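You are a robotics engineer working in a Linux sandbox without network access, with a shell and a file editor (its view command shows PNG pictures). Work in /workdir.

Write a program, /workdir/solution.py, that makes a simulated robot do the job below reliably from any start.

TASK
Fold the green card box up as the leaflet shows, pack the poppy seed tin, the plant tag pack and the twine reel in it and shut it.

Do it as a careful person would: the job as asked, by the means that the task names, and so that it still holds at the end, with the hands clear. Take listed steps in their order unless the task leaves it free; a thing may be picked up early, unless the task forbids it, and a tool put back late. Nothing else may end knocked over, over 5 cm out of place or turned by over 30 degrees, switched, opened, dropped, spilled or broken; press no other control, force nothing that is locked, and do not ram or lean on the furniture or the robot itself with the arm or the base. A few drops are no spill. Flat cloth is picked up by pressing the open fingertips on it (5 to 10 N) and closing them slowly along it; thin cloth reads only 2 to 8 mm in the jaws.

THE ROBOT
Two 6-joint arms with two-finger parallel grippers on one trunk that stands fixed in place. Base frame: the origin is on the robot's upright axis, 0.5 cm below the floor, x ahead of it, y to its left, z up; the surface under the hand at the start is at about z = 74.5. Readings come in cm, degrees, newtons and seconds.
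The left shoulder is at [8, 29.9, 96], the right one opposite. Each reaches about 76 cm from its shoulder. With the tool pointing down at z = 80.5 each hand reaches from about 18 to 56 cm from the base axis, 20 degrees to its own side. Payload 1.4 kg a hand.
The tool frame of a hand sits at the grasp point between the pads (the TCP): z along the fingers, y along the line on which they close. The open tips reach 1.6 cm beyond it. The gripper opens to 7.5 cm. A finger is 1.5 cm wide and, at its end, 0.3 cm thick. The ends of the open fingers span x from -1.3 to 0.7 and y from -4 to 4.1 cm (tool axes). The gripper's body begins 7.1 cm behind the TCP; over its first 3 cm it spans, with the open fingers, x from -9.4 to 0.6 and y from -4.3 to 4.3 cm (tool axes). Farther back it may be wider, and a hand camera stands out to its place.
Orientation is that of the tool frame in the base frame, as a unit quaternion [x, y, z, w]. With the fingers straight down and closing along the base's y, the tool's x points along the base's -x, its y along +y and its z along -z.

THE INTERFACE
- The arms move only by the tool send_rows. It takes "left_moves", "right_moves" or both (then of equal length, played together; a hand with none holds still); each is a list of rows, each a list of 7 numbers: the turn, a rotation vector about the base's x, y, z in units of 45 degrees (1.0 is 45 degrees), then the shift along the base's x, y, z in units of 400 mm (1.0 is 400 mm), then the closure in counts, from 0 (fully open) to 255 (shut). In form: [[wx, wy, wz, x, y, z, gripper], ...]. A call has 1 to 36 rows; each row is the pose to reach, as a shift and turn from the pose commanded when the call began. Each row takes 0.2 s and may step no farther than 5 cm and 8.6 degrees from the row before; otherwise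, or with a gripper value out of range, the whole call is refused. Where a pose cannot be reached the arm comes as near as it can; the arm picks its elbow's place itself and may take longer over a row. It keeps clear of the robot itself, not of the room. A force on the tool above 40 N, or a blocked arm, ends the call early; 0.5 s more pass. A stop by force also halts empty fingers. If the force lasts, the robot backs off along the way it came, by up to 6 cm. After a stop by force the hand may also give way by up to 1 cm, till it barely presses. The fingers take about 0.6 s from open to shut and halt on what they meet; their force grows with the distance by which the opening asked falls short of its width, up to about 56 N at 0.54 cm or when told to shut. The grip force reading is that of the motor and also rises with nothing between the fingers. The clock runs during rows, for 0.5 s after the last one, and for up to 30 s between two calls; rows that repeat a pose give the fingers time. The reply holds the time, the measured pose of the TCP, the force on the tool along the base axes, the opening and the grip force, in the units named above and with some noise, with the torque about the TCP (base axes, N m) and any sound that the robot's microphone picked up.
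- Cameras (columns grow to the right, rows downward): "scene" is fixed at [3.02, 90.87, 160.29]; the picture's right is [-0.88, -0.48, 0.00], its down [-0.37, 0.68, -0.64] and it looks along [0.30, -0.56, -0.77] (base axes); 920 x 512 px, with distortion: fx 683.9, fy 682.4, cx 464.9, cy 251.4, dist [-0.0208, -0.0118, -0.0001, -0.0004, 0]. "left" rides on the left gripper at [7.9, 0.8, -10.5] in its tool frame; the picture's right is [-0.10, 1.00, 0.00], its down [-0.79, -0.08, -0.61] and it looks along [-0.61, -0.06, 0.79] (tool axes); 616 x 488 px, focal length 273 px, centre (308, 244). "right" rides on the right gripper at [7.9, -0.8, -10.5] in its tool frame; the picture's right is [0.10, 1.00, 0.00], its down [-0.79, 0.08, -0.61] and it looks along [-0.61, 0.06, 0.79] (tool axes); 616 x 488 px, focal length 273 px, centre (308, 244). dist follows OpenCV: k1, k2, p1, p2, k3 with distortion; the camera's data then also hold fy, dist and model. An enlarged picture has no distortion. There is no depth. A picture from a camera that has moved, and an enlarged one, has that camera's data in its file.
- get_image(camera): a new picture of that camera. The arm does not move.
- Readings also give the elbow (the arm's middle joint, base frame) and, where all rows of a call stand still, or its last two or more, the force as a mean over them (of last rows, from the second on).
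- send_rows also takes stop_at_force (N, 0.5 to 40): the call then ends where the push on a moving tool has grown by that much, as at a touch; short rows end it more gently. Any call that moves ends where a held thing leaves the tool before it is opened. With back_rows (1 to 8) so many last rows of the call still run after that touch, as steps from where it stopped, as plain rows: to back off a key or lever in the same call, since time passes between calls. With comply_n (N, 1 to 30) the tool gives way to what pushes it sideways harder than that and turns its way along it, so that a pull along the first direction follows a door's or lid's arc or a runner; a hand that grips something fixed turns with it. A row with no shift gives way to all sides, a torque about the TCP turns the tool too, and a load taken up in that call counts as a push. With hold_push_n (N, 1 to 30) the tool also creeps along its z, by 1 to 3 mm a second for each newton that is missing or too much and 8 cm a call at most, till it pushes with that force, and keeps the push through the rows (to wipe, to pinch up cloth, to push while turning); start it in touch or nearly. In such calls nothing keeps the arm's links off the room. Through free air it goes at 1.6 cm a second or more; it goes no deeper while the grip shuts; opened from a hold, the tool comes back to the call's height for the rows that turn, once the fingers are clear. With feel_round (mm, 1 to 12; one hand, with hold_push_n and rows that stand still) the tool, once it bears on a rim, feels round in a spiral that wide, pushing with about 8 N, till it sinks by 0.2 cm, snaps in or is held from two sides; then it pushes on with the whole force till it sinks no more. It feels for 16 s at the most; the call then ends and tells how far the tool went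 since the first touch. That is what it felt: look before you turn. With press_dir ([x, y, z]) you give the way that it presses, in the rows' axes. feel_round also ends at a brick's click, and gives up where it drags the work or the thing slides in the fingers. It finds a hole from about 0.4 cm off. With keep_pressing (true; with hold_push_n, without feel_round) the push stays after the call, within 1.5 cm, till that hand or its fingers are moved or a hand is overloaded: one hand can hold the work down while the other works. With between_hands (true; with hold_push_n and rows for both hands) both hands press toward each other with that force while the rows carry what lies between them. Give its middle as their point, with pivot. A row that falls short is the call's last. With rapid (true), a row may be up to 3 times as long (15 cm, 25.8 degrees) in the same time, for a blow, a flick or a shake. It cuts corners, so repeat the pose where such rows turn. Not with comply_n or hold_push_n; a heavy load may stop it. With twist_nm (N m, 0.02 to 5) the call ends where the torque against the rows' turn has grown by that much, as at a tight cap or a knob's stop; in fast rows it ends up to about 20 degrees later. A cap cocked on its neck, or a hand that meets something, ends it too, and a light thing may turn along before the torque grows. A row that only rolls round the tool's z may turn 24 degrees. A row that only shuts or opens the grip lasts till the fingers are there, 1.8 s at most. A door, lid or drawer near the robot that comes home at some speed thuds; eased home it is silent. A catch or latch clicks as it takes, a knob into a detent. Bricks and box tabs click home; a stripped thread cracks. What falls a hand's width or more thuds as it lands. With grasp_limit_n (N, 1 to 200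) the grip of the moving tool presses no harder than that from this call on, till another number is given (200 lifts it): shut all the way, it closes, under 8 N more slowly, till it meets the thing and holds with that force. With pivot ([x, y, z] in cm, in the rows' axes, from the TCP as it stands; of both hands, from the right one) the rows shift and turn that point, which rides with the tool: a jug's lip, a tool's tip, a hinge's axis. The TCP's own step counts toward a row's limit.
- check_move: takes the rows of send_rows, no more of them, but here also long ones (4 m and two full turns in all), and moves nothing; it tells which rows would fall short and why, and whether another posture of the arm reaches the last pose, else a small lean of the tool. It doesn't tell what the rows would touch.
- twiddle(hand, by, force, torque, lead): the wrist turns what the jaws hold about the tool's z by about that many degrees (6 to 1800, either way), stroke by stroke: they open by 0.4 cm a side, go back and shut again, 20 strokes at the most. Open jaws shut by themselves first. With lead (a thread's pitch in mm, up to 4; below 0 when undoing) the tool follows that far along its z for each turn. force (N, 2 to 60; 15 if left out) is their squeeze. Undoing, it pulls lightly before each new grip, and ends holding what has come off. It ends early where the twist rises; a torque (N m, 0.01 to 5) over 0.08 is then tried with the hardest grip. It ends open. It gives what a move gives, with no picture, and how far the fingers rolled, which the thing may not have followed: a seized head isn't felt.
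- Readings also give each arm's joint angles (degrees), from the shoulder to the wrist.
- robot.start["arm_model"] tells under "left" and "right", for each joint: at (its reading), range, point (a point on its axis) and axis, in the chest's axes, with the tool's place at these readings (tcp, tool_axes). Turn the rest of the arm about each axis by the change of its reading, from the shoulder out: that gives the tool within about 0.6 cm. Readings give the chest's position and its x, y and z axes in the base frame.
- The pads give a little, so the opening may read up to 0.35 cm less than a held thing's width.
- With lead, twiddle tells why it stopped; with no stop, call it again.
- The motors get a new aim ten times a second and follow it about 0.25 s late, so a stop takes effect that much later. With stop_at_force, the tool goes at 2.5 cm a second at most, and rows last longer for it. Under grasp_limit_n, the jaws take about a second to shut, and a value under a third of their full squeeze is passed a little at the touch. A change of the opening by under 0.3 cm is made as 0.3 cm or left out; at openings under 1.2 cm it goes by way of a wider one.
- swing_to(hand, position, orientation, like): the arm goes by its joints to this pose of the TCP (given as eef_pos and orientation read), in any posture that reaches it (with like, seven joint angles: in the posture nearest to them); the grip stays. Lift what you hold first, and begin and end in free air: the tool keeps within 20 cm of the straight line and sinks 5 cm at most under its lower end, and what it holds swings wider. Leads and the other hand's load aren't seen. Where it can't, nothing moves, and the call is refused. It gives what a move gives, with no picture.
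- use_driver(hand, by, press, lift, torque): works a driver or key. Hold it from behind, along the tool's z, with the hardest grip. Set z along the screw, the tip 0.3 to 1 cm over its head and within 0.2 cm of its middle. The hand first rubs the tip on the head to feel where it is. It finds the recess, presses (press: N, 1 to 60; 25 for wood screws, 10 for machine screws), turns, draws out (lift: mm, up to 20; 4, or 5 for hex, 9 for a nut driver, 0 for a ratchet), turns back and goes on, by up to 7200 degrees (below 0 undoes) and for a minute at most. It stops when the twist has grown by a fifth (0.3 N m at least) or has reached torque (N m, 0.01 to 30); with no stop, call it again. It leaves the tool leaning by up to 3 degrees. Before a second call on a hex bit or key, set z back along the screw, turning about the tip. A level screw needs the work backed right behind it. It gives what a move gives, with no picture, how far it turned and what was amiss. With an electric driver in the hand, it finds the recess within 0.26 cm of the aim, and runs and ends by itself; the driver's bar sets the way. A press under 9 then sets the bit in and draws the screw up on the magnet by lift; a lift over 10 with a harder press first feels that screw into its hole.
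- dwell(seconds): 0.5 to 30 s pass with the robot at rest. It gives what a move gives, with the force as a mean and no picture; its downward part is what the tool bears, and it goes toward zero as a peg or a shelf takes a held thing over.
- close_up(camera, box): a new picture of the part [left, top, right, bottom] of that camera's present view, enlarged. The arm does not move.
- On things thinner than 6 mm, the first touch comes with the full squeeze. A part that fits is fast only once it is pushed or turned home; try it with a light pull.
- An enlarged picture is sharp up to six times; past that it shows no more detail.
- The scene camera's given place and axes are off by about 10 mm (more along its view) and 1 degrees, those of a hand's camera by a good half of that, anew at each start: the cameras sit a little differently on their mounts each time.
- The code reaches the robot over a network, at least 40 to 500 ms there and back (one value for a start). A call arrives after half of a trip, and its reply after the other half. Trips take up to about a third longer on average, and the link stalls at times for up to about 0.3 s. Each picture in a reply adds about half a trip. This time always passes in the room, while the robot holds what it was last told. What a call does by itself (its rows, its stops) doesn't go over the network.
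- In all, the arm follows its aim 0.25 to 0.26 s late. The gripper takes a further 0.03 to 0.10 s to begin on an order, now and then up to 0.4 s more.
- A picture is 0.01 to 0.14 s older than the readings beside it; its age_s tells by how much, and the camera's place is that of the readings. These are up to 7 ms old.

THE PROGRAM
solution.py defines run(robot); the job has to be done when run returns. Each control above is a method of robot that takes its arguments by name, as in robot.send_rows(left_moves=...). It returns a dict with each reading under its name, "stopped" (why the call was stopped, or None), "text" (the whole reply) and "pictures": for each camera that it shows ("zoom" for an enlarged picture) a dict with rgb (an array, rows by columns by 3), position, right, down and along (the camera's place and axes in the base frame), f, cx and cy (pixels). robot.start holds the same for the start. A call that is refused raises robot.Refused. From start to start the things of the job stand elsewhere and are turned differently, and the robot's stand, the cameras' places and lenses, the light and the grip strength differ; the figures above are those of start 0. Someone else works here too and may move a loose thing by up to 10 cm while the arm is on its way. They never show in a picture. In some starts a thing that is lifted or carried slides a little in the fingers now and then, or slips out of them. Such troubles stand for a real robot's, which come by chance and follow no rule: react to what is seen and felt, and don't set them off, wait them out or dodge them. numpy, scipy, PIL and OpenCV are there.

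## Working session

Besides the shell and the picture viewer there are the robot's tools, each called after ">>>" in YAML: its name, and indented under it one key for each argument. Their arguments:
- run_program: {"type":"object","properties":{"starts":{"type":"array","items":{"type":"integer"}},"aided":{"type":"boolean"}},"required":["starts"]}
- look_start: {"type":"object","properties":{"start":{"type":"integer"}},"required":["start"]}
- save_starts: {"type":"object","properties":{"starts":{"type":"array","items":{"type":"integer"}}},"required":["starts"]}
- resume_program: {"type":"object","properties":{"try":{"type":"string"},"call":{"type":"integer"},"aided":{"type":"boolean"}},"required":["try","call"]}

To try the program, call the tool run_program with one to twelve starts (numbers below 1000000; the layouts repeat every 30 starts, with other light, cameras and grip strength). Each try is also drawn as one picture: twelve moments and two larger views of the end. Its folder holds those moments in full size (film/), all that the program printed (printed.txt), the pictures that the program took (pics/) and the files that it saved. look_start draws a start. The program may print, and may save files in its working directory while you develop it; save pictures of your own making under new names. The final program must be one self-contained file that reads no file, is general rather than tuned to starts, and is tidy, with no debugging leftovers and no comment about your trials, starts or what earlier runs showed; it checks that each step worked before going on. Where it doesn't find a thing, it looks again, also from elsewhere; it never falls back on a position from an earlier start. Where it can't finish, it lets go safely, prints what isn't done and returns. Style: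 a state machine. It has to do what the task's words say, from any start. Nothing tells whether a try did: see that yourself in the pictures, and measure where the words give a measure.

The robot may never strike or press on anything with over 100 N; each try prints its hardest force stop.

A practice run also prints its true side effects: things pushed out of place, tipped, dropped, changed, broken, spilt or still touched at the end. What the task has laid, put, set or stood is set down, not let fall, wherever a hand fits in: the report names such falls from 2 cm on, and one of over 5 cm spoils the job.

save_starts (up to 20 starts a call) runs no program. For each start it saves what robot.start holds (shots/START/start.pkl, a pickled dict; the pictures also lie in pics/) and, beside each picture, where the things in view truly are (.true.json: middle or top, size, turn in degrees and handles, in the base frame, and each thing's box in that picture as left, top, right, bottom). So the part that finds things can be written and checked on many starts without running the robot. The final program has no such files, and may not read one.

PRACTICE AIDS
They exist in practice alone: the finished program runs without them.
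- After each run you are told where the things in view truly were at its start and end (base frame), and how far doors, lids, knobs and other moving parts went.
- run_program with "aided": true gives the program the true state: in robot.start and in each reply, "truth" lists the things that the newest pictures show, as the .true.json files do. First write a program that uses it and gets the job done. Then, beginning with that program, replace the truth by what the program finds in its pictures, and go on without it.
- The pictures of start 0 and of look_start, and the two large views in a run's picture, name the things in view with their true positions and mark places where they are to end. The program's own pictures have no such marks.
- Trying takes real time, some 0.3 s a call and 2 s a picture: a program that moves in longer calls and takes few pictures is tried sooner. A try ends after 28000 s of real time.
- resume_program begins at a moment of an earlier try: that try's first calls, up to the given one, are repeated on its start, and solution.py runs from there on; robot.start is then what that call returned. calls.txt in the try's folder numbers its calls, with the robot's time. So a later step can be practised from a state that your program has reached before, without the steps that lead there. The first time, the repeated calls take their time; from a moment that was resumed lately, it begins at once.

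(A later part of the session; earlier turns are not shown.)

```bash
cd /workdir && python3 fin.py 1 2>&1 | tail -20 && wc -l solution.py && grep -c RESUME solution.py; python3 -m pyflakes solution.py 2>&1 | head; head -60 solution.py
```

```text
1798 lines; undefined set() set() unused {'run', '_'}

LONG

1797 solution.py
0
python3.13: No module named pyflakes
"""Fold the green card box up as its leaflet shows, pack the three goods in it and shut it.

The hands' cameras keep a hinged model of the box up to date, and all ways are planned on that model.
The class Job, at the end, holds the states. Lengths are in cm, angles in degrees, forces in newtons.
"""
import collections
import contextlib
import copy
import math
import re

import cv2
import numpy as np
from scipy import ndimage
from scipy.optimize import least_squares
from scipy.spatial import cKDTree
from scipy.spatial.transform import Rotation as Rot

X, Y, Z = np.eye(3)


def rotv(v):
    """The matrix of a rotation vector."""
    return cv2.Rodrigues(np.asarray(v, float))[0]


def rot(axis, deg):
    """The matrix of a turn about an axis."""
    return rotv(np.asarray(axis, float) * math.radians(deg))


def logr(R):
    """The rotation vector of a matrix."""
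    return Rot.from_matrix(R).as_rotvec()


def heading(deg):
    """The level unit vector at an azimuth."""
    return np.array([math.cos(math.radians(deg)), math.sin(math.radians(deg)), 0.0])


def azimuth(v):
    return math.degrees(math.atan2(v[1], v[0]))


def tool(yaw, lean=0.0, toward=0.0):
    """Fingers down with the camera side toward azimuth yaw, the wrist then leaning toward an azimuth."""
    return rot(heading(toward + 90), lean) @ rot(Z, yaw) @ np.diag([1.0, -1.0, -1.0])


def inside(poly, pts):
    """Which points lie inside a polygon."""
    a = np.asarray(poly)[None]
    b, p = np.roll(a, -1, 1), pts[:, None]
    spans = (a[..., 1] > p[..., 1]) != (b[..., 1] > p[..., 1])
    x = a[..., 0] + (p[..., 1] - a[..., 1]) * (b[..., 0] - a[..., 0]) / (b[..., 1] - a[..., 1] + 1e-12)
    return (spans & (p[..., 0] < x)).sum(1) % 2 == 1


# ---------------------------------------------------------------- the arms' geometry
```

>>> run_program:
  starts: [135,136,137,138,139,140,141,142,143,144,155,162]

```text
start 135: the program ran to its end; ended at 1374 s after 837 calls; force stops 0; side effects: none; picture: runs/116_start135/film.png
truly, at the start (base frame, cm): green card box middle [44.6, 17.6, 73.7], turned -99.0 degrees; poppy seed tin middle [28.9, -8.6, 74.9], turned -93.0 degrees; green card box inside top [44.7, 17.6, 73.9], turned -99.0 degrees; plant tag pack middle [37.8, -9.0, 74.8], turned -89.0 degrees; twine reel middle [46.6, -9.4, 74.9], turned -93.0 degrees; green card box front wall middle [35.6, 18.9, 73.7], turned to -0.0 degrees (shut 90.0, open 0.0); green card box wall top middle [33.0, 19.4, 73.7], turned to -0.0 degrees (shut 90.0, open 0.0); green card box inner wall middle [30.4, 19.7, 73.7], turned to 0.0 degrees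 (shut 90.0, open 0.0); goods tray middle [37.8, -9.0, 74.2], turned -93.0 degrees; green card box right front ear middle [33.6, 7.1, 73.7], turned to -0.0 degrees (shut 90.0, open 0.0); green card box left front ear middle [37.2, 30.8, 73.7], turned to -0.0 degrees (shut 90.0, open 0.0); green card box right side middle [42.8, 5.7, 73.7], turned to 0.0 degrees (shut 90.0, open 0.0); green card box left side middle [46.4, 29.5, 73.7], turned to 0.0 degrees (shut 90.0, open 0.0); green card box back wall middle [53.5, 16.2, 73.7], turned to -0.0 degrees (shut 90.0, open 0.0); green card box right back ear middle [51.6, 4.4, 73.7], turned to 0.0 degrees (shut 90.0, open 0.0); green card box left back ear middle [55.2, 28.1, 73.7], turned to 0.0 degrees (shut 90.0, open 0.0)
truly, at the end (base frame, cm): green card box inside top [38.7, 11.3, 73.9], turned -92.0 degrees; moisture meter middle [17.3, -60.9, 90.5], turned 87.0 degrees; green card box left side middle [38.8, 20.9, 76.1], turned to 91.4 degrees (shut 90.0, open 0.0); green card box left lid wing middle [39.3, 20.4, 76.3], turned to 93.4 degrees (shut 90.0, open 0.0); green card box wall top middle [32.2, 11.5, 78.5], turned to 85.1 degrees (shut 90.0, open 0.0); green card box lid middle [39.2, 11.3, 78.1], turned to 95.5 degrees (shut 90.0, open 0.0); green card box inner wall middle [32.5, 11.5, 76.2], turned to 94.0 degrees (shut 90.0, open 0.0); green card box front wall middle [31.8, 11.5, 76.1], turned to 89.4 degrees (shut 90.0, open 0.0); green card box lid flap middle [33.0, 11.5, 75.9], turned to 84.1 degrees (shut 90.0, open 0.0); green card box back wall middle [45.3, 11.1, 76.1], turned to 87.5 degrees (shut 90.0, open 0.0); goods tray middle [37.8, -9.0, 74.2], turned -93.0 degrees; green card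 box right side middle [38.2, 1.7, 76.1], turned to 89.8 degrees (shut 90.0, open 0.0)
truly, parts that move: green card box front wall turns from 90 (shut) to 0 (open) degrees: -0 at the start, -0 to 90.6 on the way, 89.4 at the end; green card box wall top turns from 90 (shut) to 0 (open) degrees: -0 at the start, -0 to 98.6 on the way, 85.1 at the end; green card box inner wall turns from 90 (shut) to 0 (open) degrees: 0 at the start, 0 to 109.1 on the way, 94 at the end; green card box right front ear turns from 90 (shut) to 0 (open) degrees: -0 at the start, -6.1 to 109.3 on the way, 89.6 at the end; green card box left front ear turns from 90 (shut) to 0 (open) degrees: -0 at the start, -17.8 to 127.5 on the way, 89.6 at the end; green card box right side turns from 90 (shut) to 0 (open) degrees: 0 at the start, 0 to 137.4 on the way, 89.8 at the end; green card box left side turns from 90 (shut) to 0 (open) degrees: 0 at the start, 0 to 142.5 on the way, 91.4 at the end; green card box back wall turns from 90 (shut) to 0 (open) degrees: -0 at the start, -0.7 to 90.6 on the way, 87.5 at the end
right_side: stopped in row 1 (right hand): the arm was blocked; the commanded pose is now the measured one

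start 136: the program ran to its end; ended at 1144 s after 781 calls; force stops 0; side effects: none; picture: runs/116_start136/film.png
truly, at the start (base frame, cm): green card box middle [44.9, 21.7, 73.7], turned -96.0 degrees; poppy seed tin middle [33.1, -6.0, 74.9], turned -92.0 degrees; green card box inside top [45.1, 21.6, 73.8], turned -96.0 degrees; plant tag pack middle [41.6, -6.2, 74.8], turned -88.0 degrees; twine reel middle [50.2, -6.5, 74.9], turned -92.0 degrees; moisture meter middle [22.1, -58.4, 90.5], turned 88.0 degrees; seedling tray middle [48.9, -63.4, 92.8], turned 88.0 degrees; green card box wall top middle [33.2, 22.8, 73.7], turned to -0.0 degrees (shut 90.0, open 0.0); green card box inner wall middle [30.6, 23.1, 73.7], turned to 0.0 degrees (shut 90.0, open 0.0); green card box front wall middle [35.9, 22.6, 73.7], turned to -0.0 degrees (shut 90.0, open 0.0); green card box right front ear middle [34.5, 10.6, 73.7], turned to -0.0 degrees (shut 90.0, open 0.0); green card box left front ear middle [36.9, 34.5, 73.7], turned to -0.0 degrees (shut 90.0, open 0.0); green card box right side middle [43.7, 9.7, 73.7], turned to 0.0 degrees (shut 90.0, open 0.0); green card box left side middle [46.1, 33.6, 73.7], turned to 0.0 degrees (shut 90.0, open 0.0); green card box back wall middle [53.9, 20.8, 73.7], turned to -0.0 degrees (shut 90.0, open 0.0); green card box right back ear middle [52.6, 8.8, 73.7], turned to 0.0 degrees (shut 90.0, open 0.0)
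truly, at the end (base frame, cm): green card box inside top [38.9, 14.0, 73.8], turned -89.0 degrees; moisture meter middle [22.1, -58.4, 90.5], turned 88.0 degrees; green card box left side middle [38.6, 23.6, 76.0], turned to 90.5 degrees (shut 90.0, open 0.0); green card box left lid wing middle [39.2, 23.1, 76.3], turned to 92.6 degrees (shut 90.0, open 0.0); green card box wall top middle [32.4, 13.9, 78.4], turned to 90.9 degrees (shut 90.0, open 0.0); green card box lid middle [39.5, 14.0, 78.0], turned to 95.5 degrees (shut 90.0, open 0.0); green card box front wall middle [32.1, 13.9, 76.0], turned to 89.4 degrees (shut 90.0, open 0.0); green card box lid flap middle [33.2, 13.9, 75.8], turned to 84.1 degrees (shut 90.0, open 0.0); green card box back wall middle [45.5, 14.0, 76.0], turned to 87.5 degrees (shut 90.0, open 0.0); green card box right side middle [38.9, 4.3, 76.0], turned to 89.8 degrees (shut 90.0, open 0.0); seedling tray middle [48.9, -63.4, 92.8], turned 88.0 degrees; goods tray middle [41.7, -6.2, 74.1], turned -92.0 degrees
truly, parts that move: green card box wall top turns from 90 (shut) to 0 (open) degrees: -0 at the start, -0 to 98.3 on the way, 90.9 at the end; green card box inner wall turns from 90 (shut) to 0 (open) degrees: 0 at the start, 0 to 109.5 on the way, 88.2 at the end; green card box front wall turns from 90 (shut) to 0 (open) degrees: -0 at the start, -0 to 90.7 on the way, 89.4 at the end; green card box right front ear turns from 90 (shut) to 0 (open) degrees: -0 at the start, -11.5 to 110.5 on the way, 89.6 at the end; green card box left front ear turns from 90 (shut) to 0 (open) degrees: -0 at the start, -12.9 to 133.4 on the way, 89.6 at the end; green card box right side turns from 90 (shut) to 0 (open) degrees: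 0 at the start, 0 to 140 on the way, 89.8 at the end; green card box left side turns from 90 (shut) to 0 (open) degrees: 0 at the start, 0 to 140.7 on the way, 90.5 at the end; green card box back wall turns from 90 (shut) to 0 (open) degrees: -0 at the start, -0.8 to 90.6 on the way, 87.5 at the end
pack_tin: the poppy seed tin has slipped from the fingers

start 137: the program ran to its end; ended at 1147 s after 834 calls; force stops 0; side effects: none; picture: runs/116_start137/film.png
truly, at the start (base frame, cm): green card box middle [41.9, 22.7, 74.2], turned -90.0 degrees; poppy seed tin middle [33.4, -6.0, 75.4], turned -84.0 degrees; green card box inside top [42.1, 22.8, 74.3], turned -90.0 degrees; plant tag pack middle [41.6, -5.2, 75.3], turned -80.0 degrees; twine reel middle [49.8, -4.4, 75.5], turned -84.0 degrees; moisture meter middle [28.9, -59.5, 91.0], turned 96.0 degrees; green card box front wall middle [32.9, 22.7, 74.2], turned to -0.0 degrees (shut 90.0, open 0.0); green card box wall top middle [30.2, 22.7, 74.2], turned to -0.0 degrees (shut 90.0, open 0.0); green card box inner wall middle [27.5, 22.7, 74.2], turned to 0.0 degrees (shut 90.0, open 0.0); green card box right front ear middle [32.7, 10.7, 74.2], turned to -0.0 degrees (shut 90.0, open 0.0); green card box right side middle [42.0, 10.7, 74.2], turned to 0.0 degrees (shut 90.0, open 0.0); green card box left front ear middle [32.6, 34.7, 74.2], turned to -0.0 degrees (shut 90.0, open 0.0); green card box left side middle [41.8, 34.8, 74.2], turned to 0.0 degrees (shut 90.0, open 0.0); green card box back wall middle [50.9, 22.8, 74.2], turned to -0.0 degrees (shut 90.0, open 0.0); green card box right back ear middle [50.9, 10.8, 74.2], turned to 0.0 degrees (shut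 90.0, open 0.0); green card box left back ear middle [50.8, 34.8, 74.2], turned to 0.0 degrees (shut 90.0, open 0.0)
truly, at the end (base frame, cm): green card box left side middle [38.6, 25.8, 76.5], turned to 89.9 degrees (shut 90.0, open 0.0); green card box left lid wing middle [39.1, 25.2, 76.8], turned to 93.1 degrees (shut 90.0, open 0.0); green card box wall top middle [32.2, 16.1, 78.8], turned to 94.4 degrees (shut 90.0, open 0.0); green card box lid middle [39.3, 16.1, 78.5], turned to 95.5 degrees (shut 90.0, open 0.0); green card box front wall middle [31.9, 16.1, 76.5], turned to 89.4 degrees (shut 90.0, open 0.0); green card box inner wall middle [32.6, 16.1, 76.5], turned to 84.7 degrees (shut 90.0, open 0.0); green card box lid flap middle [33.1, 16.1, 76.3], turned to 84.1 degrees (shut 90.0, open 0.0); green card box back wall middle [45.4, 16.1, 76.5], turned to 87.5 degrees (shut 90.0, open 0.0); green card box right side middle [38.6, 6.4, 76.5], turned to 89.8 degrees (shut 90.0, open 0.0); goods tray middle [41.6, -5.2, 74.6], turned -84.0 degrees; seedling tray middle [56.1, -61.1, 93.2], turned 96.0 degrees; copper watering jug middle [8.3, -67.9, 96.3], turned -64.0 degrees
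truly, parts that move: green card box front wall turns from 90 (shut) to 0 (open) degrees: -0 at the start, -0 to 90.6 on the way, 89.4 at the end; green card box wall top turns from 90 (shut) to 0 (open) degrees: -0 at the start, -0 to 98.2 on the way, 94.4 at the end; green card box inner wall turns from 90 (shut) to 0 (open) degrees: 0 at the start, 0 to 109.5 on the way, 84.7 at the end; green card box right front ear turns from 90 (shut) to 0 (open) degrees: -0 at the start, -10.6 to 114.4 on the way, 89.6 at the end; green card box right side turns from 90 (shut) to 0 (open) degrees: 0 at the start, 0 to 139.5 on the way, 89.8 at the end; green card box left front ear turns from 90 (shut) to 0 (open) degrees: -0 at the start, -22.7 to 129.7 on the way, 89.6 at the end; green card box left side turns from 90 (shut) to 0 (open) degrees: 0 at the start, 0 to 144.3 on the way, 89.9 at the end; green card box back wall turns from 90 (shut) to 0 (open) degrees: -0 at the start, -0.9 to 90.6 on the way, 87.5 at the end
pack_reel: the fingers have not got hold of the twine reel

start 138: the program ran to its end; ended at 1074 s after 764 calls; force stops 0; side effects: none; picture: runs/116_start138/film.png
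truly, at the start (base frame, cm): green card box middle [41.2, 8.8, 75.0], turned -92.0 degrees; poppy seed tin middle [31.7, -19.6, 76.2], turned -86.0 degrees; green card box inside top [41.4, 8.8, 75.2], turned -92.0 degrees; plant tag pack middle [39.7, -19.0, 76.3], turned -82.0 degrees; twine reel middle [47.7, -18.4, 76.3], turned -86.0 degrees; goods tray middle [39.7, -19.0, 75.5], turned -86.0 degrees; green card box inner wall middle [26.8, 9.3, 75.0], turned to 0.0 degrees (shut 90.0, open 0.0); green card box wall top middle [29.5, 9.2, 75.0], turned to -0.0 degrees (shut 90.0, open 0.0); green card box front wall middle [32.2, 9.1, 75.0], turned to -0.0 degrees (shut 90.0, open 0.0); green card box right front ear middle [31.6, -2.9, 75.0], turned to -0.0 degrees (shut 90.0, open 0.0); green card box left front ear middle [32.3, 21.1, 75.0], turned to -0.0 degrees (shut 90.0, open 0.0); green card box right side middle [40.8, -3.2, 75.0], turned to 0.0 degrees (shut 90.0, open 0.0); green card box left side middle [41.6, 20.8, 75.0], turned to 0.0 degrees (shut 90.0, open 0.0); green card box right back ear middle [49.8, -3.5, 75.0], turned to 0.0 degrees (shut 90.0, open 0.0); green card box back wall middle [50.2, 8.5, 75.0], turned to -0.0 degrees (shut 90.0, open 0.0); green card box left back ear middle [50.5, 20.5, 75.0], turned to 0.0 degrees (shut 90.0, open 0.0)
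truly, at the end (base frame, cm): green card box inside top [39.0, 11.3, 75.2], turned -91.0 degrees; green card box left side middle [39.0, 20.9, 77.4], turned to 91.5 degrees (shut 90.0, open 0.0); green card box left lid wing middle [39.5, 20.4, 77.7], turned to 92.9 degrees (shut 90.0, open 0.0); green card box wall top middle [32.4, 11.4, 79.7], turned to 94.4 degrees (shut 90.0, open 0.0); goods tray middle [39.7, -19.0, 75.5], turned -86.0 degrees; green card box front wall middle [32.1, 11.4, 77.4], turned to 89.4 degrees (shut 90.0, open 0.0); green card box inner wall middle [32.8, 11.4, 77.4], turned to 84.7 degrees (shut 90.0, open 0.0); green card box lid middle [39.5, 11.3, 79.4], turned to 95.5 degrees (shut 90.0, open 0.0); green card box lid flap middle [33.3, 11.4, 77.2], turned to 84.1 degrees (shut 90.0, open 0.0); green card box back wall middle [45.6, 11.2, 77.4], turned to 87.5 degrees (shut 90.0, open 0.0); green card box right lid wing middle [39.2, 2.1, 77.7], turned to 89.6 degrees (shut 90.0, open 0.0); green card box right side middle [38.6, 1.6, 77.4], turned to 89.8 degrees (shut 90.0, open 0.0); seed box leaflet middle [72.1, 42.7, 88.2], turned -66.0 degrees
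truly, parts that move: green card box inner wall turns from 90 (shut) to 0 (open) degrees: 0 at the start, 0 to 109.9 on the way, 84.7 at the end; green card box wall top turns from 90 (shut) to 0 (open) degrees: -0 at the start, -0 to 98.2 on the way, 94.4 at the end; green card box front wall turns from 90 (shut) to 0 (open) degrees: -0 at the start, -0 to 90.6 on the way, 89.4 at the end; green card box right front ear turns from 90 (shut) to 0 (open) degrees: -0 at the start, -9.8 to 116.7 on the way, 89.6 at the end; green card box left front ear turns from 90 (shut) to 0 (open) degrees: -0 at the start, -11.8 to 120.4 on the way, 89.6 at the end; green card box right side turns from 90 (shut) to 0 (open) degrees: 0 at the start, 0 to 139.2 on the way, 89.8 at the end; green card box left side turns from 90 (shut) to 0 (open) degrees: 0 at the start, 0 to 140.1 on the way, 91.5 at the end; green card box right back ear turns from 90 (shut) to 0 (open) degrees: 0 at the start, -9.8 to 159 on the way, 89.6 at the end

start 139: the program ran to its end; ended at 1017 s after 854 calls; force stops 0; side effects: none; picture: runs/116_start139/film.png
truly, at the start (base frame, cm): green card box middle [34.8, 25.5, 74.8], turned -97.0 degrees; poppy seed tin middle [22.7, -3.3, 76.0], turned -85.0 degrees; green card box inside top [35.0, 25.5, 74.9], turned -97.0 degrees; plant tag pack middle [31.1, -2.5, 75.9], turned -81.0 degrees; twine reel middle [39.6, -1.8, 76.0], turned -85.0 degrees; goods tray middle [31.1, -2.5, 75.2], turned -85.0 degrees; green card box left side middle [36.3, 37.5, 74.8], turned to 0.0 degrees (shut 90.0, open 0.0); green card box back wall middle [43.8, 24.5, 74.8], turned to -0.0 degrees (shut 90.0, open 0.0); green card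 box front wall middle [25.9, 26.6, 74.8], turned to -0.0 degrees (shut 90.0, open 0.0); green card box left back ear middle [45.2, 36.4, 74.8], turned to 0.0 degrees (shut 90.0, open 0.0); green card box left front ear middle [27.1, 38.5, 74.8], turned to -0.0 degrees (shut 90.0, open 0.0); green card box wall top middle [23.2, 26.9, 74.8], turned to -0.0 degrees (shut 90.0, open 0.0); green card box inner wall middle [20.6, 27.2, 74.8], turned to 0.0 degrees (shut 90.0, open 0.0); green card box right side middle [33.4, 13.6, 74.8], turned to 0.0 degrees (shut 90.0, open 0.0); green card box right front ear middle [24.2, 14.7, 74.8], turned to -0.0 degrees (shut 90.0, open 0.0); green card box lid middle [52.2, 23.4, 74.8], turned to -0.0 degrees (shut 90.0, open 0.0)
truly, at the end (base frame, cm): green card box middle [38.5, 18.1, 74.8], turned -90.0 degrees; green card box inside top [38.7, 18.1, 74.9], turned -90.0 degrees; green card box left side middle [38.5, 27.8, 77.1], turned to 90.2 degrees (shut 90.0, open 0.0); green card box left lid wing middle [39.0, 27.3, 77.4], turned to 93.0 degrees (shut 90.0, open 0.0); green card box wall top middle [32.1, 18.1, 79.5], turned to 87.5 degrees (shut 90.0, open 0.0); green card box front wall middle [31.8, 18.1, 77.1], turned to 89.4 degrees (shut 90.0, open 0.0); green card box lid middle [39.2, 18.1, 79.1], turned to 95.5 degrees (shut 90.0, open 0.0); green card box lid flap middle [33.0, 18.1, 76.9], turned to 84.1 degrees (shut 90.0, open 0.0); green card box back wall middle [45.3, 18.2, 77.1], turned to 87.5 degrees (shut 90.0, open 0.0); seedling tray middle [47.4, -58.2, 94.3], turned 95.0 degrees; green card box right side middle [38.5, 8.5, 77.1], turned to 89.8 degrees (shut 90.0, open 0.0); goods tray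 middle [31.1, -2.5, 75.2], turned -85.0 degrees; copper watering jug middle [-0.5, -64.4, 96.9], turned -65.0 degrees; seed box leaflet middle [57.5, 63.8, 87.9], turned -93.0 degrees
truly, parts that move: green card box left side turns from 90 (shut) to 0 (open) degrees: 0 at the start, 0 to 141.9 on the way, 90.2 at the end; green card box back wall turns from 90 (shut) to 0 (open) degrees: -0 at the start, -0.8 to 90.5 on the way, 87.5 at the end; green card box front wall turns from 90 (shut) to 0 (open) degrees: -0 at the start, -0 to 90.6 on the way, 89.4 at the end; green card box left back ear turns from 90 (shut) to 0 (open) degrees: 0 at the start, -16.2 to 152.3 on the way, 89.4 at the end; green card box left front ear turns from 90 (shut) to 0 (open) degrees: -0 at the start, -16.2 to 123.5 on the way, 89.6 at the end; green card box wall top turns from 90 (shut) to 0 (open) degrees: -0 at the start, -0 to 98.4 on the way, 87.5 at the end; green card box inner wall turns from 90 (shut) to 0 (open) degrees: 0 at the start, 0 to 106.1 on the way, 91.6 at the end; green card box right side turns from 90 (shut) to 0 (open) degrees: 0 at the start, 0 to 138.9 on the way, 89.8 at the end

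start 140: the program ran to its end; ended at 1255 s after 778 calls; force stops 0; side effects: none; picture: runs/116_start140/film.png
truly, at the start (base frame, cm): green card box middle [42.8, 18.6, 73.5], turned -98.0 degrees; poppy seed tin middle [27.1, -8.0, 74.7], turned -91.0 degrees; green card box inside top [43.0, 18.6, 73.7], turned -98.0 degrees; plant tag pack middle [35.6, -8.2, 74.6], turned -87.0 degrees; twine reel middle [44.1, -8.4, 74.8], turned -91.0 degrees; green card box front wall middle [33.9, 19.9, 73.5], turned to -0.0 degrees (shut 90.0, open 0.0); green card box wall top middle [31.2, 20.2, 73.5], turned to -0.0 degrees (shut 90.0, open 0.0); goods tray middle [35.6, -8.2, 74.0], turned -91.0 degrees; green card box inner wall middle [28.6, 20.6, 73.5], turned to 0.0 degrees (shut 90.0, open 0.0); green card box left front ear middle [35.3, 31.8, 73.5], turned to -0.0 degrees (shut 90.0, open 0.0); green card box right front ear middle [32.0, 8.0, 73.5], turned to -0.0 degrees (shut 90.0, open 0.0); green card box left side middle [44.5, 30.5, 73.5], turned to 0.0 degrees (shut 90.0, open 0.0); green card box right side middle [41.2, 6.7, 73.5], turned to 0.0 degrees (shut 90.0, open 0.0); green card box back wall middle [51.8, 17.4, 73.5], turned to -0.0 degrees (shut 90.0, open 0.0); green card box left back ear middle [53.3, 29.3, 73.5], turned to 0.0 degrees (shut 90.0, open 0.0); green card box right back ear middle [50.1, 5.5, 73.5], turned to 0.0 degrees (shut 90.0, open 0.0)
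truly, at the end (base frame, cm): green card box left side middle [39.2, 21.6, 75.9], turned to 91.0 degrees (shut 90.0, open 0.0); green card box left lid wing middle [39.7, 21.1, 76.1], turned to 93.0 degrees (shut 90.0, open 0.0); moisture meter middle [16.3, -60.5, 90.4], turned 89.0 degrees; green card box wall top middle [32.8, 12.0, 78.2], turned to 91.6 degrees (shut 90.0, open 0.0); green card box front wall middle [32.5, 12.0, 75.9], turned to 89.4 degrees (shut 90.0, open 0.0); green card box lid middle [39.9, 12.0, 77.9], turned to 95.5 degrees (shut 90.0, open 0.0); green card box lid flap middle [33.7, 12.0, 75.6], turned to 84.1 degrees (shut 90.0, open 0.0); green card box back wall middle [45.9, 11.9, 75.9], turned to 87.5 degrees (shut 90.0, open 0.0); goods tray middle [35.6, -8.1, 74.0], turned -92.0 degrees; seed box leaflet middle [56.5, 53.9, 86.6], turned -98.0 degrees; green card box right side middle [39.2, 2.3, 75.9], turned to 89.8 degrees (shut 90.0, open 0.0)
truly, parts that move: green card box front wall turns from 90 (shut) to 0 (open) degrees: -0 at the start, -0 to 90.7 on the way, 89.4 at the end; green card box wall top turns from 90 (shut) to 0 (open) degrees: -0 at the start, -0 to 98.4 on the way, 91.6 at the end; green card box inner wall turns from 90 (shut) to 0 (open) degrees: 0 at the start, 0 to 109.8 on the way, 87.5 at the end; green card box left front ear turns from 90 (shut) to 0 (open) degrees: -0 at the start, -16.2 to 135.1 on the way, 89.6 at the end; green card box right front ear turns from 90 (shut) to 0 (open) degrees: -0 at the start, -10.5 to 112.1 on the way, 89.6 at the end; green card box left side turns from 90 (shut) to 0 (open) degrees: 0 at the start, 0 to 141.9 on the way, 91 at the end; green card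 box right side turns from 90 (shut) to 0 (open) degrees: 0 at the start, 0 to 139.5 on the way, 89.8 at the end; green card box back wall turns from 90 (shut) to 0 (open) degrees: -0 at the start, -0.8 to 90.6 on the way, 87.5 at the end

start 141: the program ran to its end; ended at 1015 s after 808 calls; force stops 0; side effects: none; picture: runs/116_start141/film.png
truly, at the start (base frame, cm): green card box middle [43.7, 16.5, 74.0], turned -91.0 degrees; poppy seed tin middle [30.1, -10.3, 75.3], turned -90.0 degrees; green card box inside top [43.9, 16.5, 74.2], turned -91.0 degrees; plant tag pack middle [38.7, -10.3, 75.1], turned -86.0 degrees; twine reel middle [47.2, -10.3, 75.2], turned -90.0 degrees; green card box front wall middle [34.7, 16.7, 74.0], turned to -0.0 degrees (shut 90.0, open 0.0); green card box wall top middle [32.0, 16.7, 74.0], turned to -0.0 degrees (shut 90.0, open 0.0); green card box inner wall middle [29.4, 16.7, 74.0], turned to 0.0 degrees (shut 90.0, open 0.0); goods tray middle [38.7, -10.3, 74.4], turned -90.0 degrees; green card box left front ear middle [34.7, 28.7, 74.0], turned to -0.0 degrees (shut 90.0, open 0.0); green card box right front ear middle [34.3, 4.7, 74.0], turned to -0.0 degrees (shut 90.0, open 0.0); green card box left side middle [43.9, 28.5, 74.0], turned to 0.0 degrees (shut 90.0, open 0.0); green card box right side middle [43.6, 4.5, 74.0], turned to 0.0 degrees (shut 90.0, open 0.0); green card box back wall middle [52.8, 16.4, 74.0], turned to -0.0 degrees (shut 90.0, open 0.0); green card box left back ear middle [52.9, 28.4, 74.0], turned to 0.0 degrees (shut 90.0, open 0.0); green card box right back ear middle [52.6, 4.4, 74.0], turned to 0.0 degrees (shut 90.0, open 0.0)
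truly, at the end (base frame, cm): green card box inside top [37.8, 11.7, 74.2], turned -89.0 degrees; green card box left side middle [37.5, 21.3, 76.4], turned to 90.9 degrees (shut 90.0, open 0.0); green card box left lid wing middle [38.0, 20.8, 76.6], turned to 92.7 degrees (shut 90.0, open 0.0); moisture meter middle [20.8, -63.1, 90.9], turned 90.0 degrees; green card box wall top middle [31.3, 11.6, 78.7], turned to 90.6 degrees (shut 90.0, open 0.0); green card box lid middle [38.3, 11.7, 78.4], turned to 95.5 degrees (shut 90.0, open 0.0); green card box front wall middle [30.9, 11.6, 76.4], turned to 89.4 degrees (shut 90.0, open 0.0); green card box lid flap middle [32.1, 11.6, 76.2], turned to 84.1 degrees (shut 90.0, open 0.0); green card box back wall middle [44.4, 11.8, 76.4], turned to 87.5 degrees (shut 90.0, open 0.0); goods tray middle [38.7, -10.3, 74.4], turned -90.0 degrees; green card box right side middle [37.7, 2.1, 76.4], turned to 89.9 degrees (shut 90.0, open 0.0); seedling tray middle [47.8, -67.3, 93.5], turned 90.0 degrees; seed box leaflet middle [65.5, 54.0, 87.1], turned -88.0 degrees
truly, parts that move: green card box front wall turns from 90 (shut) to 0 (open) degrees: -0 at the start, -0 to 90.6 on the way, 89.4 at the end; green card box wall top turns from 90 (shut) to 0 (open) degrees: -0 at the start, -0 to 98.5 on the way, 90.6 at the end; green card box inner wall turns from 90 (shut) to 0 (open) degrees: 0 at the start, 0 to 110.5 on the way, 88.5 at the end; green card box left front ear turns from 90 (shut) to 0 (open) degrees: -0 at the start, -22.3 to 127 on the way, 89.6 at the end; green card box right front ear turns from 90 (shut) to 0 (open) degrees: -0 at the start, -14.3 to 115.1 on the way, 89.6 at the end; green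 card box left side turns from 90 (shut) to 0 (open) degrees: 0 at the start, 0 to 144.2 on the way, 90.9 at the end; green card box right side turns from 90 (shut) to 0 (open) degrees: 0 at the start, 0 to 141.3 on the way, 89.9 at the end; green card box back wall turns from 90 (shut) to 0 (open) degrees: -0 at the start, -0.8 to 90.6 on the way, 87.5 at the end

start 142: the program ran to its end; ended at 1151 s after 782 calls; force stops 0; side effects: none; picture: runs/116_start142/film.png
truly, at the start (base frame, cm): green card box middle [42.4, 11.8, 74.7], turned -115.0 degrees; poppy seed tin middle [26.2, -16.3, 76.0], turned -92.0 degrees; green card box inside top [42.5, 11.7, 74.9], turned -115.0 degrees; plant tag pack middle [35.3, -16.5, 75.9], turned -88.0 degrees; twine reel middle [44.4, -16.8, 76.0], turned -92.0 degrees; goods tray middle [35.3, -16.5, 75.2], turned -92.0 degrees; green card box right front ear middle [28.9, 4.9, 74.7], turned to -0.0 degrees (shut 90.0, open 0.0); green card box wall top middle [31.8, 16.8, 74.7], turned to -0.0 degrees (shut 90.0, open 0.0); green card box right side middle [37.2, 0.9, 74.7], turned to 0.0 degrees (shut 90.0, open 0.0); green card box inner wall middle [29.4, 17.9, 74.7], turned to 0.0 degrees (shut 90.0, open 0.0); green card box front wall middle [34.2, 15.7, 74.7], turned to -0.0 degrees (shut 90.0, open 0.0); green card box right back ear middle [45.4, -2.9, 74.7], turned to 0.0 degrees (shut 90.0, open 0.0); green card box right lid wing middle [53.8, -5.7, 74.7], turned to 0.0 degrees (shut 90.0, open 0.0); green card box left front ear middle [39.2, 26.6, 74.7], turned to -0.0 degrees (shut 90.0, open 0.0); green card box back wall middle [50.5, 8.0, 74.7], turned to -0.0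 degrees (shut 90.0, open 0.0); green card box left side middle [47.5, 22.7, 74.7], turned to 0.0 degrees (shut 90.0, open 0.0)
truly, at the end (base frame, cm): green card box inside top [39.0, 11.9, 74.9], turned -88.0 degrees; green card box left side middle [38.5, 21.5, 77.1], turned to 91.2 degrees (shut 90.0, open 0.0); green card box left lid wing middle [39.0, 21.1, 77.3], turned to 92.9 degrees (shut 90.0, open 0.0); green card box wall top middle [32.5, 11.7, 79.4], turned to 90.8 degrees (shut 90.0, open 0.0); goods tray middle [35.4, -16.5, 75.2], turned -92.0 degrees; green card box lid middle [39.5, 12.0, 79.1], turned to 95.5 degrees (shut 90.0, open 0.0); green card box front wall middle [32.1, 11.7, 77.1], turned to 89.4 degrees (shut 90.0, open 0.0); green card box lid flap middle [33.3, 11.7, 76.9], turned to 84.1 degrees (shut 90.0, open 0.0); green card box back wall middle [45.6, 12.2, 77.1], turned to 87.5 degrees (shut 90.0, open 0.0); moisture meter middle [15.8, -68.8, 91.6], turned 88.0 degrees; green card box right side middle [39.2, 2.3, 77.1], turned to 89.8 degrees (shut 90.0, open 0.0); seed box leaflet middle [68.2, 45.0, 87.9], turned -93.0 degrees; seedling tray middle [42.7, -73.8, 93.9], turned 88.0 degrees
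truly, parts that move: green card box right front ear turns from 90 (shut) to 0 (open) degrees: -0 at the start, -13.7 to 116.9 on the way, 89.6 at the end; green card box wall top turns from 90 (shut) to 0 (open) degrees: -0 at the start, -0 to 98.1 on the way, 90.8 at the end; green card box right side turns from 90 (shut) to 0 (open) degrees: 0 at the start, 0 to 141.1 on the way, 89.8 at the end; green card box inner wall turns from 90 (shut) to 0 (open) degrees: 0 at the start, 0 to 110.6 on the way, 88.3 at the end; green card box front wall turns from 90 (shut) to 0 (open) degrees: -0 at the start, -0 to 90.6 on the way, 89.4 at the end; green card box right back ear turns from 90 (shut) to 0 (open) degrees: 0 at the start, -13.7 to 160.8 on the way, 89.4 at the end; green card box right lid wing turns from 90 (shut) to 0 (open) degrees: 0 at the start, 0 to 152.8 on the way, 90.1 at the end; green card box left front ear turns from 90 (shut) to 0 (open) degrees: -0 at the start, -7.3 to 121.4 on the way, 89.6 at the end

start 143: the program ran to its end; ended at 1135 s after 754 calls; force stops 0; side effects: none; picture: runs/116_start143/film.png
truly, at the start (base frame, cm): green card box middle [44.2, 19.5, 74.1], turned -88.0 degrees; poppy seed tin middle [36.4, -10.4, 75.3], turned -84.0 degrees; green card box inside top [44.4, 19.5, 74.3], turned -88.0 degrees; plant tag pack middle [44.8, -9.5, 75.2], turned -80.0 degrees; twine reel middle [53.2, -8.6, 75.4], turned -84.0 degrees; green card box inner wall middle [29.9, 19.1, 74.1], turned to 0.0 degrees (shut 90.0, open 0.0); green card box wall top middle [32.5, 19.2, 74.1], turned to -0.0 degrees (shut 90.0, open 0.0); green card box front wall middle [35.2, 19.2, 74.1], turned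 to -0.0 degrees (shut 90.0, open 0.0); goods tray middle [44.8, -9.5, 74.6], turned -84.0 degrees; green card box right front ear middle [35.3, 7.2, 74.1], turned to -0.0 degrees (shut 90.0, open 0.0); green card box right side middle [44.6, 7.5, 74.1], turned to 0.0 degrees (shut 90.0, open 0.0); green card box left front ear middle [34.6, 31.2, 74.1], turned to -0.0 degrees (shut 90.0, open 0.0); green card box left side middle [43.9, 31.5, 74.1], turned to 0.0 degrees (shut 90.0, open 0.0); green card box back wall middle [53.2, 19.8, 74.1], turned to -0.0 degrees (shut 90.0, open 0.0); green card box right back ear middle [53.5, 7.8, 74.1], turned to 0.0 degrees (shut 90.0, open 0.0); green card box left back ear middle [52.8, 31.8, 74.1], turned to 0.0 degrees (shut 90.0, open 0.0)
truly, at the end (base frame, cm): green card box left side middle [40.0, 21.6, 76.5], turned to 90.8 degrees (shut 90.0, open 0.0); moisture meter middle [32.7, -63.9, 90.9], turned 96.0 degrees; green card box left lid wing middle [40.5, 21.1, 76.7], turned to 92.9 degrees (shut 90.0, open 0.0); green card box wall top middle [33.4, 12.1, 78.8], turned to 92.1 degrees (shut 90.0, open 0.0); green card box front wall middle [33.1, 12.1, 76.5], turned to 89.4 degrees (shut 90.0, open 0.0); green card box inner wall middle [33.8, 12.1, 76.5], turned to 87.0 degrees (shut 90.0, open 0.0); green card box lid middle [40.5, 12.0, 78.5], turned to 95.4 degrees (shut 90.0, open 0.0); green card box lid flap middle [34.3, 12.1, 76.3], turned to 84.2 degrees (shut 90.0, open 0.0); green card box back wall middle [46.5, 11.8, 76.5], turned to 87.5 degrees (shut 90.0, open 0.0); goods tray middle [44.9, -9.5, 74.6], turned -84.0 degrees; green card box right side middle [39.6, 2.3, 76.5], turned to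 89.8 degrees (shut 90.0, open 0.0); copper watering jug middle [12.3, -72.5, 96.2], turned -64.0 degrees; seedling tray middle [60.0, -65.2, 93.6], turned 96.0 degrees
truly, parts that move: green card box inner wall turns from 90 (shut) to 0 (open) degrees: 0 at the start, 0 to 107.6 on the way, 87 at the end; green card box wall top turns from 90 (shut) to 0 (open) degrees: -0 at the start, -0 to 98.3 on the way, 92.1 at the end; green card box front wall turns from 90 (shut) to 0 (open) degrees: -0 at the start, -0 to 90.7 on the way, 89.4 at the end; green card box right front ear turns from 90 (shut) to 0 (open) degrees: -0 at the start, -9.1 to 113.5 on the way, 89.6 at the end; green card box right side turns from 90 (shut) to 0 (open) degrees: 0 at the start, 0 to 138.9 on the way, 89.8 at the end; green card box left front ear turns from 90 (shut) to 0 (open) degrees: -0 at the start, -11.4 to 131.7 on the way, 89.6 at the end; green card box left side turns from 90 (shut) to 0 (open) degrees: 0 at the start, 0 to 139.9 on the way, 90.8 at the end; green card box back wall turns from 90 (shut) to 0 (open) degrees: -0 at the start, -0.7 to 90.6 on the way, 87.5 at the end

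start 144: the program ran to its end; ended at 1051 s after 758 calls; force stops 0; side effects: none; picture: runs/116_start144/film.png
truly, at the start (base frame, cm): green card box middle [48.7, 17.5, 74.5], turned -105.0 degrees; poppy seed tin middle [32.3, -9.6, 75.7], turned -94.0 degrees; green card box inside top [48.8, 17.4, 74.7], turned -105.0 degrees; plant tag pack middle [41.4, -10.3, 75.7], turned -90.0 degrees; twine reel middle [50.6, -11.0, 75.7], turned -94.0 degrees; moisture meter middle [19.5, -61.5, 91.3], turned 86.0 degrees; green card box inner wall middle [34.8, 21.1, 74.5], turned to 0.0 degrees (shut 90.0, open 0.0); green card box right front ear middle [36.7, 8.2, 74.5], turned to -0.0 degrees (shut 90.0, open 0.0); green card box wall top middle [37.3, 20.4, 74.5], turned to -0.0 degrees (shut 90.0, open 0.0); green card box front wall middle [39.9, 19.8, 74.5], turned to -0.0 degrees (shut 90.0, open 0.0); green card box right side middle [45.6, 5.8, 74.5], turned to 0.0 degrees (shut 90.0, open 0.0); seedling tray middle [46.1, -67.8, 93.8], turned 86.0 degrees; green card box left front ear middle [42.8, 31.4, 74.5], turned to -0.0 degrees (shut 90.0, open 0.0); green card box left side middle [51.7, 29.1, 74.5], turned to 0.0 degrees (shut 90.0, open 0.0); green card box right back ear middle [54.3, 3.6, 74.5], turned to 0.0 degrees (shut 90.0, open 0.0); copper watering jug middle [-2.2, -66.2, 96.6], turned -74.0 degrees
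truly, at the end (base frame, cm): green card box inside top [39.7, 10.5, 74.7], turned -92.0 degrees; moisture meter middle [19.5, -61.5, 91.3], turned 86.0 degrees; green card box left side middle [39.8, 20.1, 76.9], turned to 91.4 degrees (shut 90.0, open 0.0); green card box left lid wing middle [40.3, 19.6, 77.2], turned to 92.6 degrees (shut 90.0, open 0.0); green card box wall top middle [33.2, 10.7, 79.2], turned to 93.6 degrees (shut 90.0, open 0.0); green card box front wall middle [32.9, 10.7, 76.9], turned to 89.4 degrees (shut 90.0, open 0.0); green card box inner wall middle [33.6, 10.7, 76.9], turned to 85.5 degrees (shut 90.0, open 0.0); green card box lid middle [40.3, 10.5, 78.9], turned to 95.4 degrees (shut 90.0, open 0.0); green card box lid flap middle [34.0, 10.7, 76.7], turned to 84.2 degrees (shut 90.0, open 0.0); green card box back wall middle [46.3, 10.3, 76.9], turned to 87.5 degrees (shut 90.0, open 0.0); goods tray middle [41.5, -10.3, 75.0], turned -94.0 degrees; green card box right side middle [39.3, 0.9, 76.9], turned to 89.8 degrees (shut 90.0, open 0.0); seedling tray middle [46.1, -67.8, 93.8], turned 86.0 degrees
truly, parts that move: green card box inner wall turns from 90 (shut) to 0 (open) degrees: 0 at the start, 0 to 110 on the way, 85.5 at the end; green card box right front ear turns from 90 (shut) to 0 (open) degrees: -0 at the start, -13.6 to 115.2 on the way, 89.6 at the end; green card box wall top turns from 90 (shut) to 0 (open) degrees: -0 at the start, -0 to 98.2 on the way, 93.6 at the end; green card box front wall turns from 90 (shut) to 0 (open) degrees: -0 at the start, -0 to 90.6 on the way, 89.4 at the end; green card box right side turns from 90 (shut) to 0 (open) degrees: 0 at the start, 0 to 141 on the way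, 89.8 at the end; green card box left front ear turns from 90 (shut) to 0 (open) degrees: -0 at the start, -12.5 to 131.7 on the way, 89.6 at the end; green card box left side turns from 90 (shut) to 0 (open) degrees: 0 at the start, 0 to 140.5 on the way, 91.4 at the end; green card box right back ear turns from 90 (shut) to 0 (open) degrees: 0 at the start, -13.6 to 165.8 on the way, 89.5 at the end

start 155: the program ran to its end; ended at 1307 s after 890 calls; force stops 0; side effects: none; picture: runs/116_start155/film.png
truly, at the start (base frame, cm): green card box middle [47.1, 33.3, 74.5], turned 25.0 degrees; poppy seed tin middle [42.0, -1.9, 75.6], turned -87.0 degrees; green card box inside top [47.0, 33.4, 74.6], turned 25.0 degrees; plant tag pack middle [49.9, -1.5, 75.7], turned -83.0 degrees; twine reel middle [57.9, -1.1, 75.7], turned -87.0 degrees; moisture meter middle [34.6, -55.1, 91.3], turned 93.0 degrees; green card box left side middle [36.2, 28.2, 74.5], turned to 0.0 degrees (shut 90.0, open 0.0); green card box left front ear middle [40.2, 19.8, 74.5], turned to -0.0 degrees (shut 90.0, open 0.0); copper watering jug middle [13.7, -62.5, 96.6], turned -67.0 degrees; green card box left back ear middle [32.5, 36.3, 74.5], turned to 0.0 degrees (shut 90.0, open 0.0); green card box front wall middle [50.9, 25.1, 74.5], turned to -0.0 degrees (shut 90.0, open 0.0); green card box left lid wing middle [29.7, 44.8, 74.5], turned to 0.0 degrees (shut 90.0, open 0.0); green card box back wall middle [43.3, 41.4, 74.5], turned to -0.0 degrees (shut 90.0, open 0.0); green card box wall top middle [52.1, 22.6, 74.5], turned to -0.0 degrees (shut 90.0, open 0.0); green card box inner wall middle [53.2, 20.2, 74.5], turned to -0.0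 degrees (shut 90.0, open 0.0); green card box lid middle [39.7, 49.1, 74.5], turned to -0.0 degrees (shut 90.0, open 0.0)
truly, at the end (base frame, cm): green card box inside top [38.0, 19.1, 74.6], turned -89.0 degrees; moisture meter middle [34.6, -55.1, 91.3], turned 93.0 degrees; green card box left side middle [37.7, 28.7, 76.8], turned to 90.2 degrees (shut 90.0, open 0.0); green card box left lid wing middle [38.3, 28.2, 77.1], turned to 93.1 degrees (shut 90.0, open 0.0); green card box wall top middle [31.5, 19.0, 79.2], turned to 88.5 degrees (shut 90.0, open 0.0); green card box lid middle [38.6, 19.1, 78.8], turned to 95.5 degrees (shut 90.0, open 0.0); green card box front wall middle [31.2, 19.0, 76.8], turned to 89.4 degrees (shut 90.0, open 0.0); green card box lid flap middle [32.3, 19.0, 76.6], turned to 84.1 degrees (shut 90.0, open 0.0); green card box back wall middle [44.6, 19.2, 76.8], turned to 87.5 degrees (shut 90.0, open 0.0); green card box right side middle [38.0, 9.4, 76.8], turned to 89.8 degrees (shut 90.0, open 0.0); copper watering jug middle [13.7, -62.5, 96.6], turned -67.0 degrees; seedling tray middle [61.8, -58.0, 93.7], turned 93.0 degrees; goods tray middle [49.9, -1.5, 74.9], turned -87.0 degrees
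truly, parts that move: green card box left side turns from 90 (shut) to 0 (open) degrees: 0 at the start, -0.4 to 143 on the way, 90.2 at the end; green card box left front ear turns from 90 (shut) to 0 (open) degrees: -0 at the start, -19.2 to 127.6 on the way, 89.6 at the end; green card box left back ear turns from 90 (shut) to 0 (open) degrees: 0 at the start, -19.2 to 153 on the way, 89.4 at the end; green card box front wall turns from 90 (shut) to 0 (open) degrees: -0 at the start, -0.8 to 90.6 on the way, 89.4 at the end; green card box left lid wing turns from 90 (shut) to 0 (open) degrees: 0 at the start, 0 to 156.8 on the way, 93.1 at the end; green card box back wall turns from 90 (shut) to 0 (open) degrees: -0 at the start, -0.8 to 90.6 on the way, 87.5 at the end; green card box wall top turns from 90 (shut) to 0 (open) degrees: -0 at the start, -0 to 98.3 on the way, 88.5 at the end; green card box inner wall turns from 90 (shut) to 0 (open) degrees: -0 at the start, -0 to 110.3 on the way, 90.6 at the end

start 162: the program ran to its end; ended at 1104 s after 783 calls; force stops 0; side effects: none; picture: runs/116_start162/film.png
truly, at the start (base frame, cm): green card box middle [47.4, 20.6, 73.6], turned -107.0 degrees; poppy seed tin middle [33.6, -9.4, 74.9], turned -90.0 degrees; green card box inside top [47.5, 20.5, 73.8], turned -107.0 degrees; plant tag pack middle [42.4, -9.4, 74.8], turned -86.0 degrees; twine reel middle [51.1, -9.3, 74.9], turned -90.0 degrees; green card box right front ear middle [35.0, 11.8, 73.6], turned to -0.0 degrees (shut 90.0, open 0.0); green card box front wall middle [38.7, 23.2, 73.6], turned to -0.0 degrees (shut 90.0, open 0.0); green card box wall top middle [36.2, 24.0, 73.6], turned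 to -0.0 degrees (shut 90.0, open 0.0); goods tray middle [42.4, -9.4, 74.1], turned -90.0 degrees; green card box inner wall middle [33.7, 24.8, 73.6], turned to 0.0 degrees (shut 90.0, open 0.0); green card box right side middle [43.9, 9.1, 73.6], turned to 0.0 degrees (shut 90.0, open 0.0); green card box left front ear middle [42.1, 34.7, 73.6], turned to -0.0 degrees (shut 90.0, open 0.0); green card box right back ear middle [52.4, 6.5, 73.6], turned to 0.0 degrees (shut 90.0, open 0.0); green card box back wall middle [56.0, 17.9, 73.6], turned to -0.0 degrees (shut 90.0, open 0.0); green card box left side middle [50.9, 32.1, 73.6], turned to 0.0 degrees (shut 90.0, open 0.0); green card box left back ear middle [59.5, 29.4, 73.6], turned to 0.0 degrees (shut 90.0, open 0.0)
truly, at the end (base frame, cm): green card box middle [38.7, 11.4, 73.6], turned -91.0 degrees; green card box inside top [38.8, 11.4, 73.8], turned -91.0 degrees; green card box left side middle [38.9, 21.0, 76.0], turned to 90.5 degrees (shut 90.0, open 0.0); green card box left lid wing middle [39.4, 20.5, 76.2], turned to 93.7 degrees (shut 90.0, open 0.0); green card box wall top middle [32.3, 11.5, 78.3], turned to 88.0 degrees (shut 90.0, open 0.0); green card box lid middle [39.4, 11.4, 78.0], turned to 95.4 degrees (shut 90.0, open 0.0); green card box front wall middle [32.0, 11.6, 76.0], turned to 89.4 degrees (shut 90.0, open 0.0); green card box lid flap middle [33.2, 11.5, 75.8], turned to 84.2 degrees (shut 90.0, open 0.0); green card box back wall middle [45.4, 11.3, 76.0], turned to 87.5 degrees (shut 90.0, open 0.0); goods tray middle [42.4, -9.4, 74.1], turned -90.0 degrees; green card box right side middle [38.5, 1.7, 76.0], turned to 89.8 degrees (shut 90.0, open 0.0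); seedling tray middle [51.7, -66.3, 92.8], turned 90.0 degrees; copper watering jug middle [3.4, -68.7, 95.7], turned -70.0 degrees
truly, parts that move: green card box right front ear turns from 90 (shut) to 0 (open) degrees: -0 at the start, -10.7 to 112 on the way, 89.6 at the end; green card box front wall turns from 90 (shut) to 0 (open) degrees: -0 at the start, -0 to 90.6 on the way, 89.4 at the end; green card box wall top turns from 90 (shut) to 0 (open) degrees: -0 at the start, -0 to 98.1 on the way, 88 at the end; green card box inner wall turns from 90 (shut) to 0 (open) degrees: 0 at the start, 0 to 107.4 on the way, 91.1 at the end; green card box right side turns from 90 (shut) to 0 (open) degrees: 0 at the start, 0 to 139.6 on the way, 89.8 at the end; green card box left front ear turns from 90 (shut) to 0 (open) degrees: -0 at the start, -12.6 to 135.8 on the way, 89.6 at the end; green card box right back ear turns from 90 (shut) to 0 (open) degrees: 0 at the start, -10.6 to 160.7 on the way, 91.3 at the end; green card box back wall turns from 90 (shut) to 0 (open) degrees: -0 at the start, -1 to 90.6 on the way, 87.5 at the end
```

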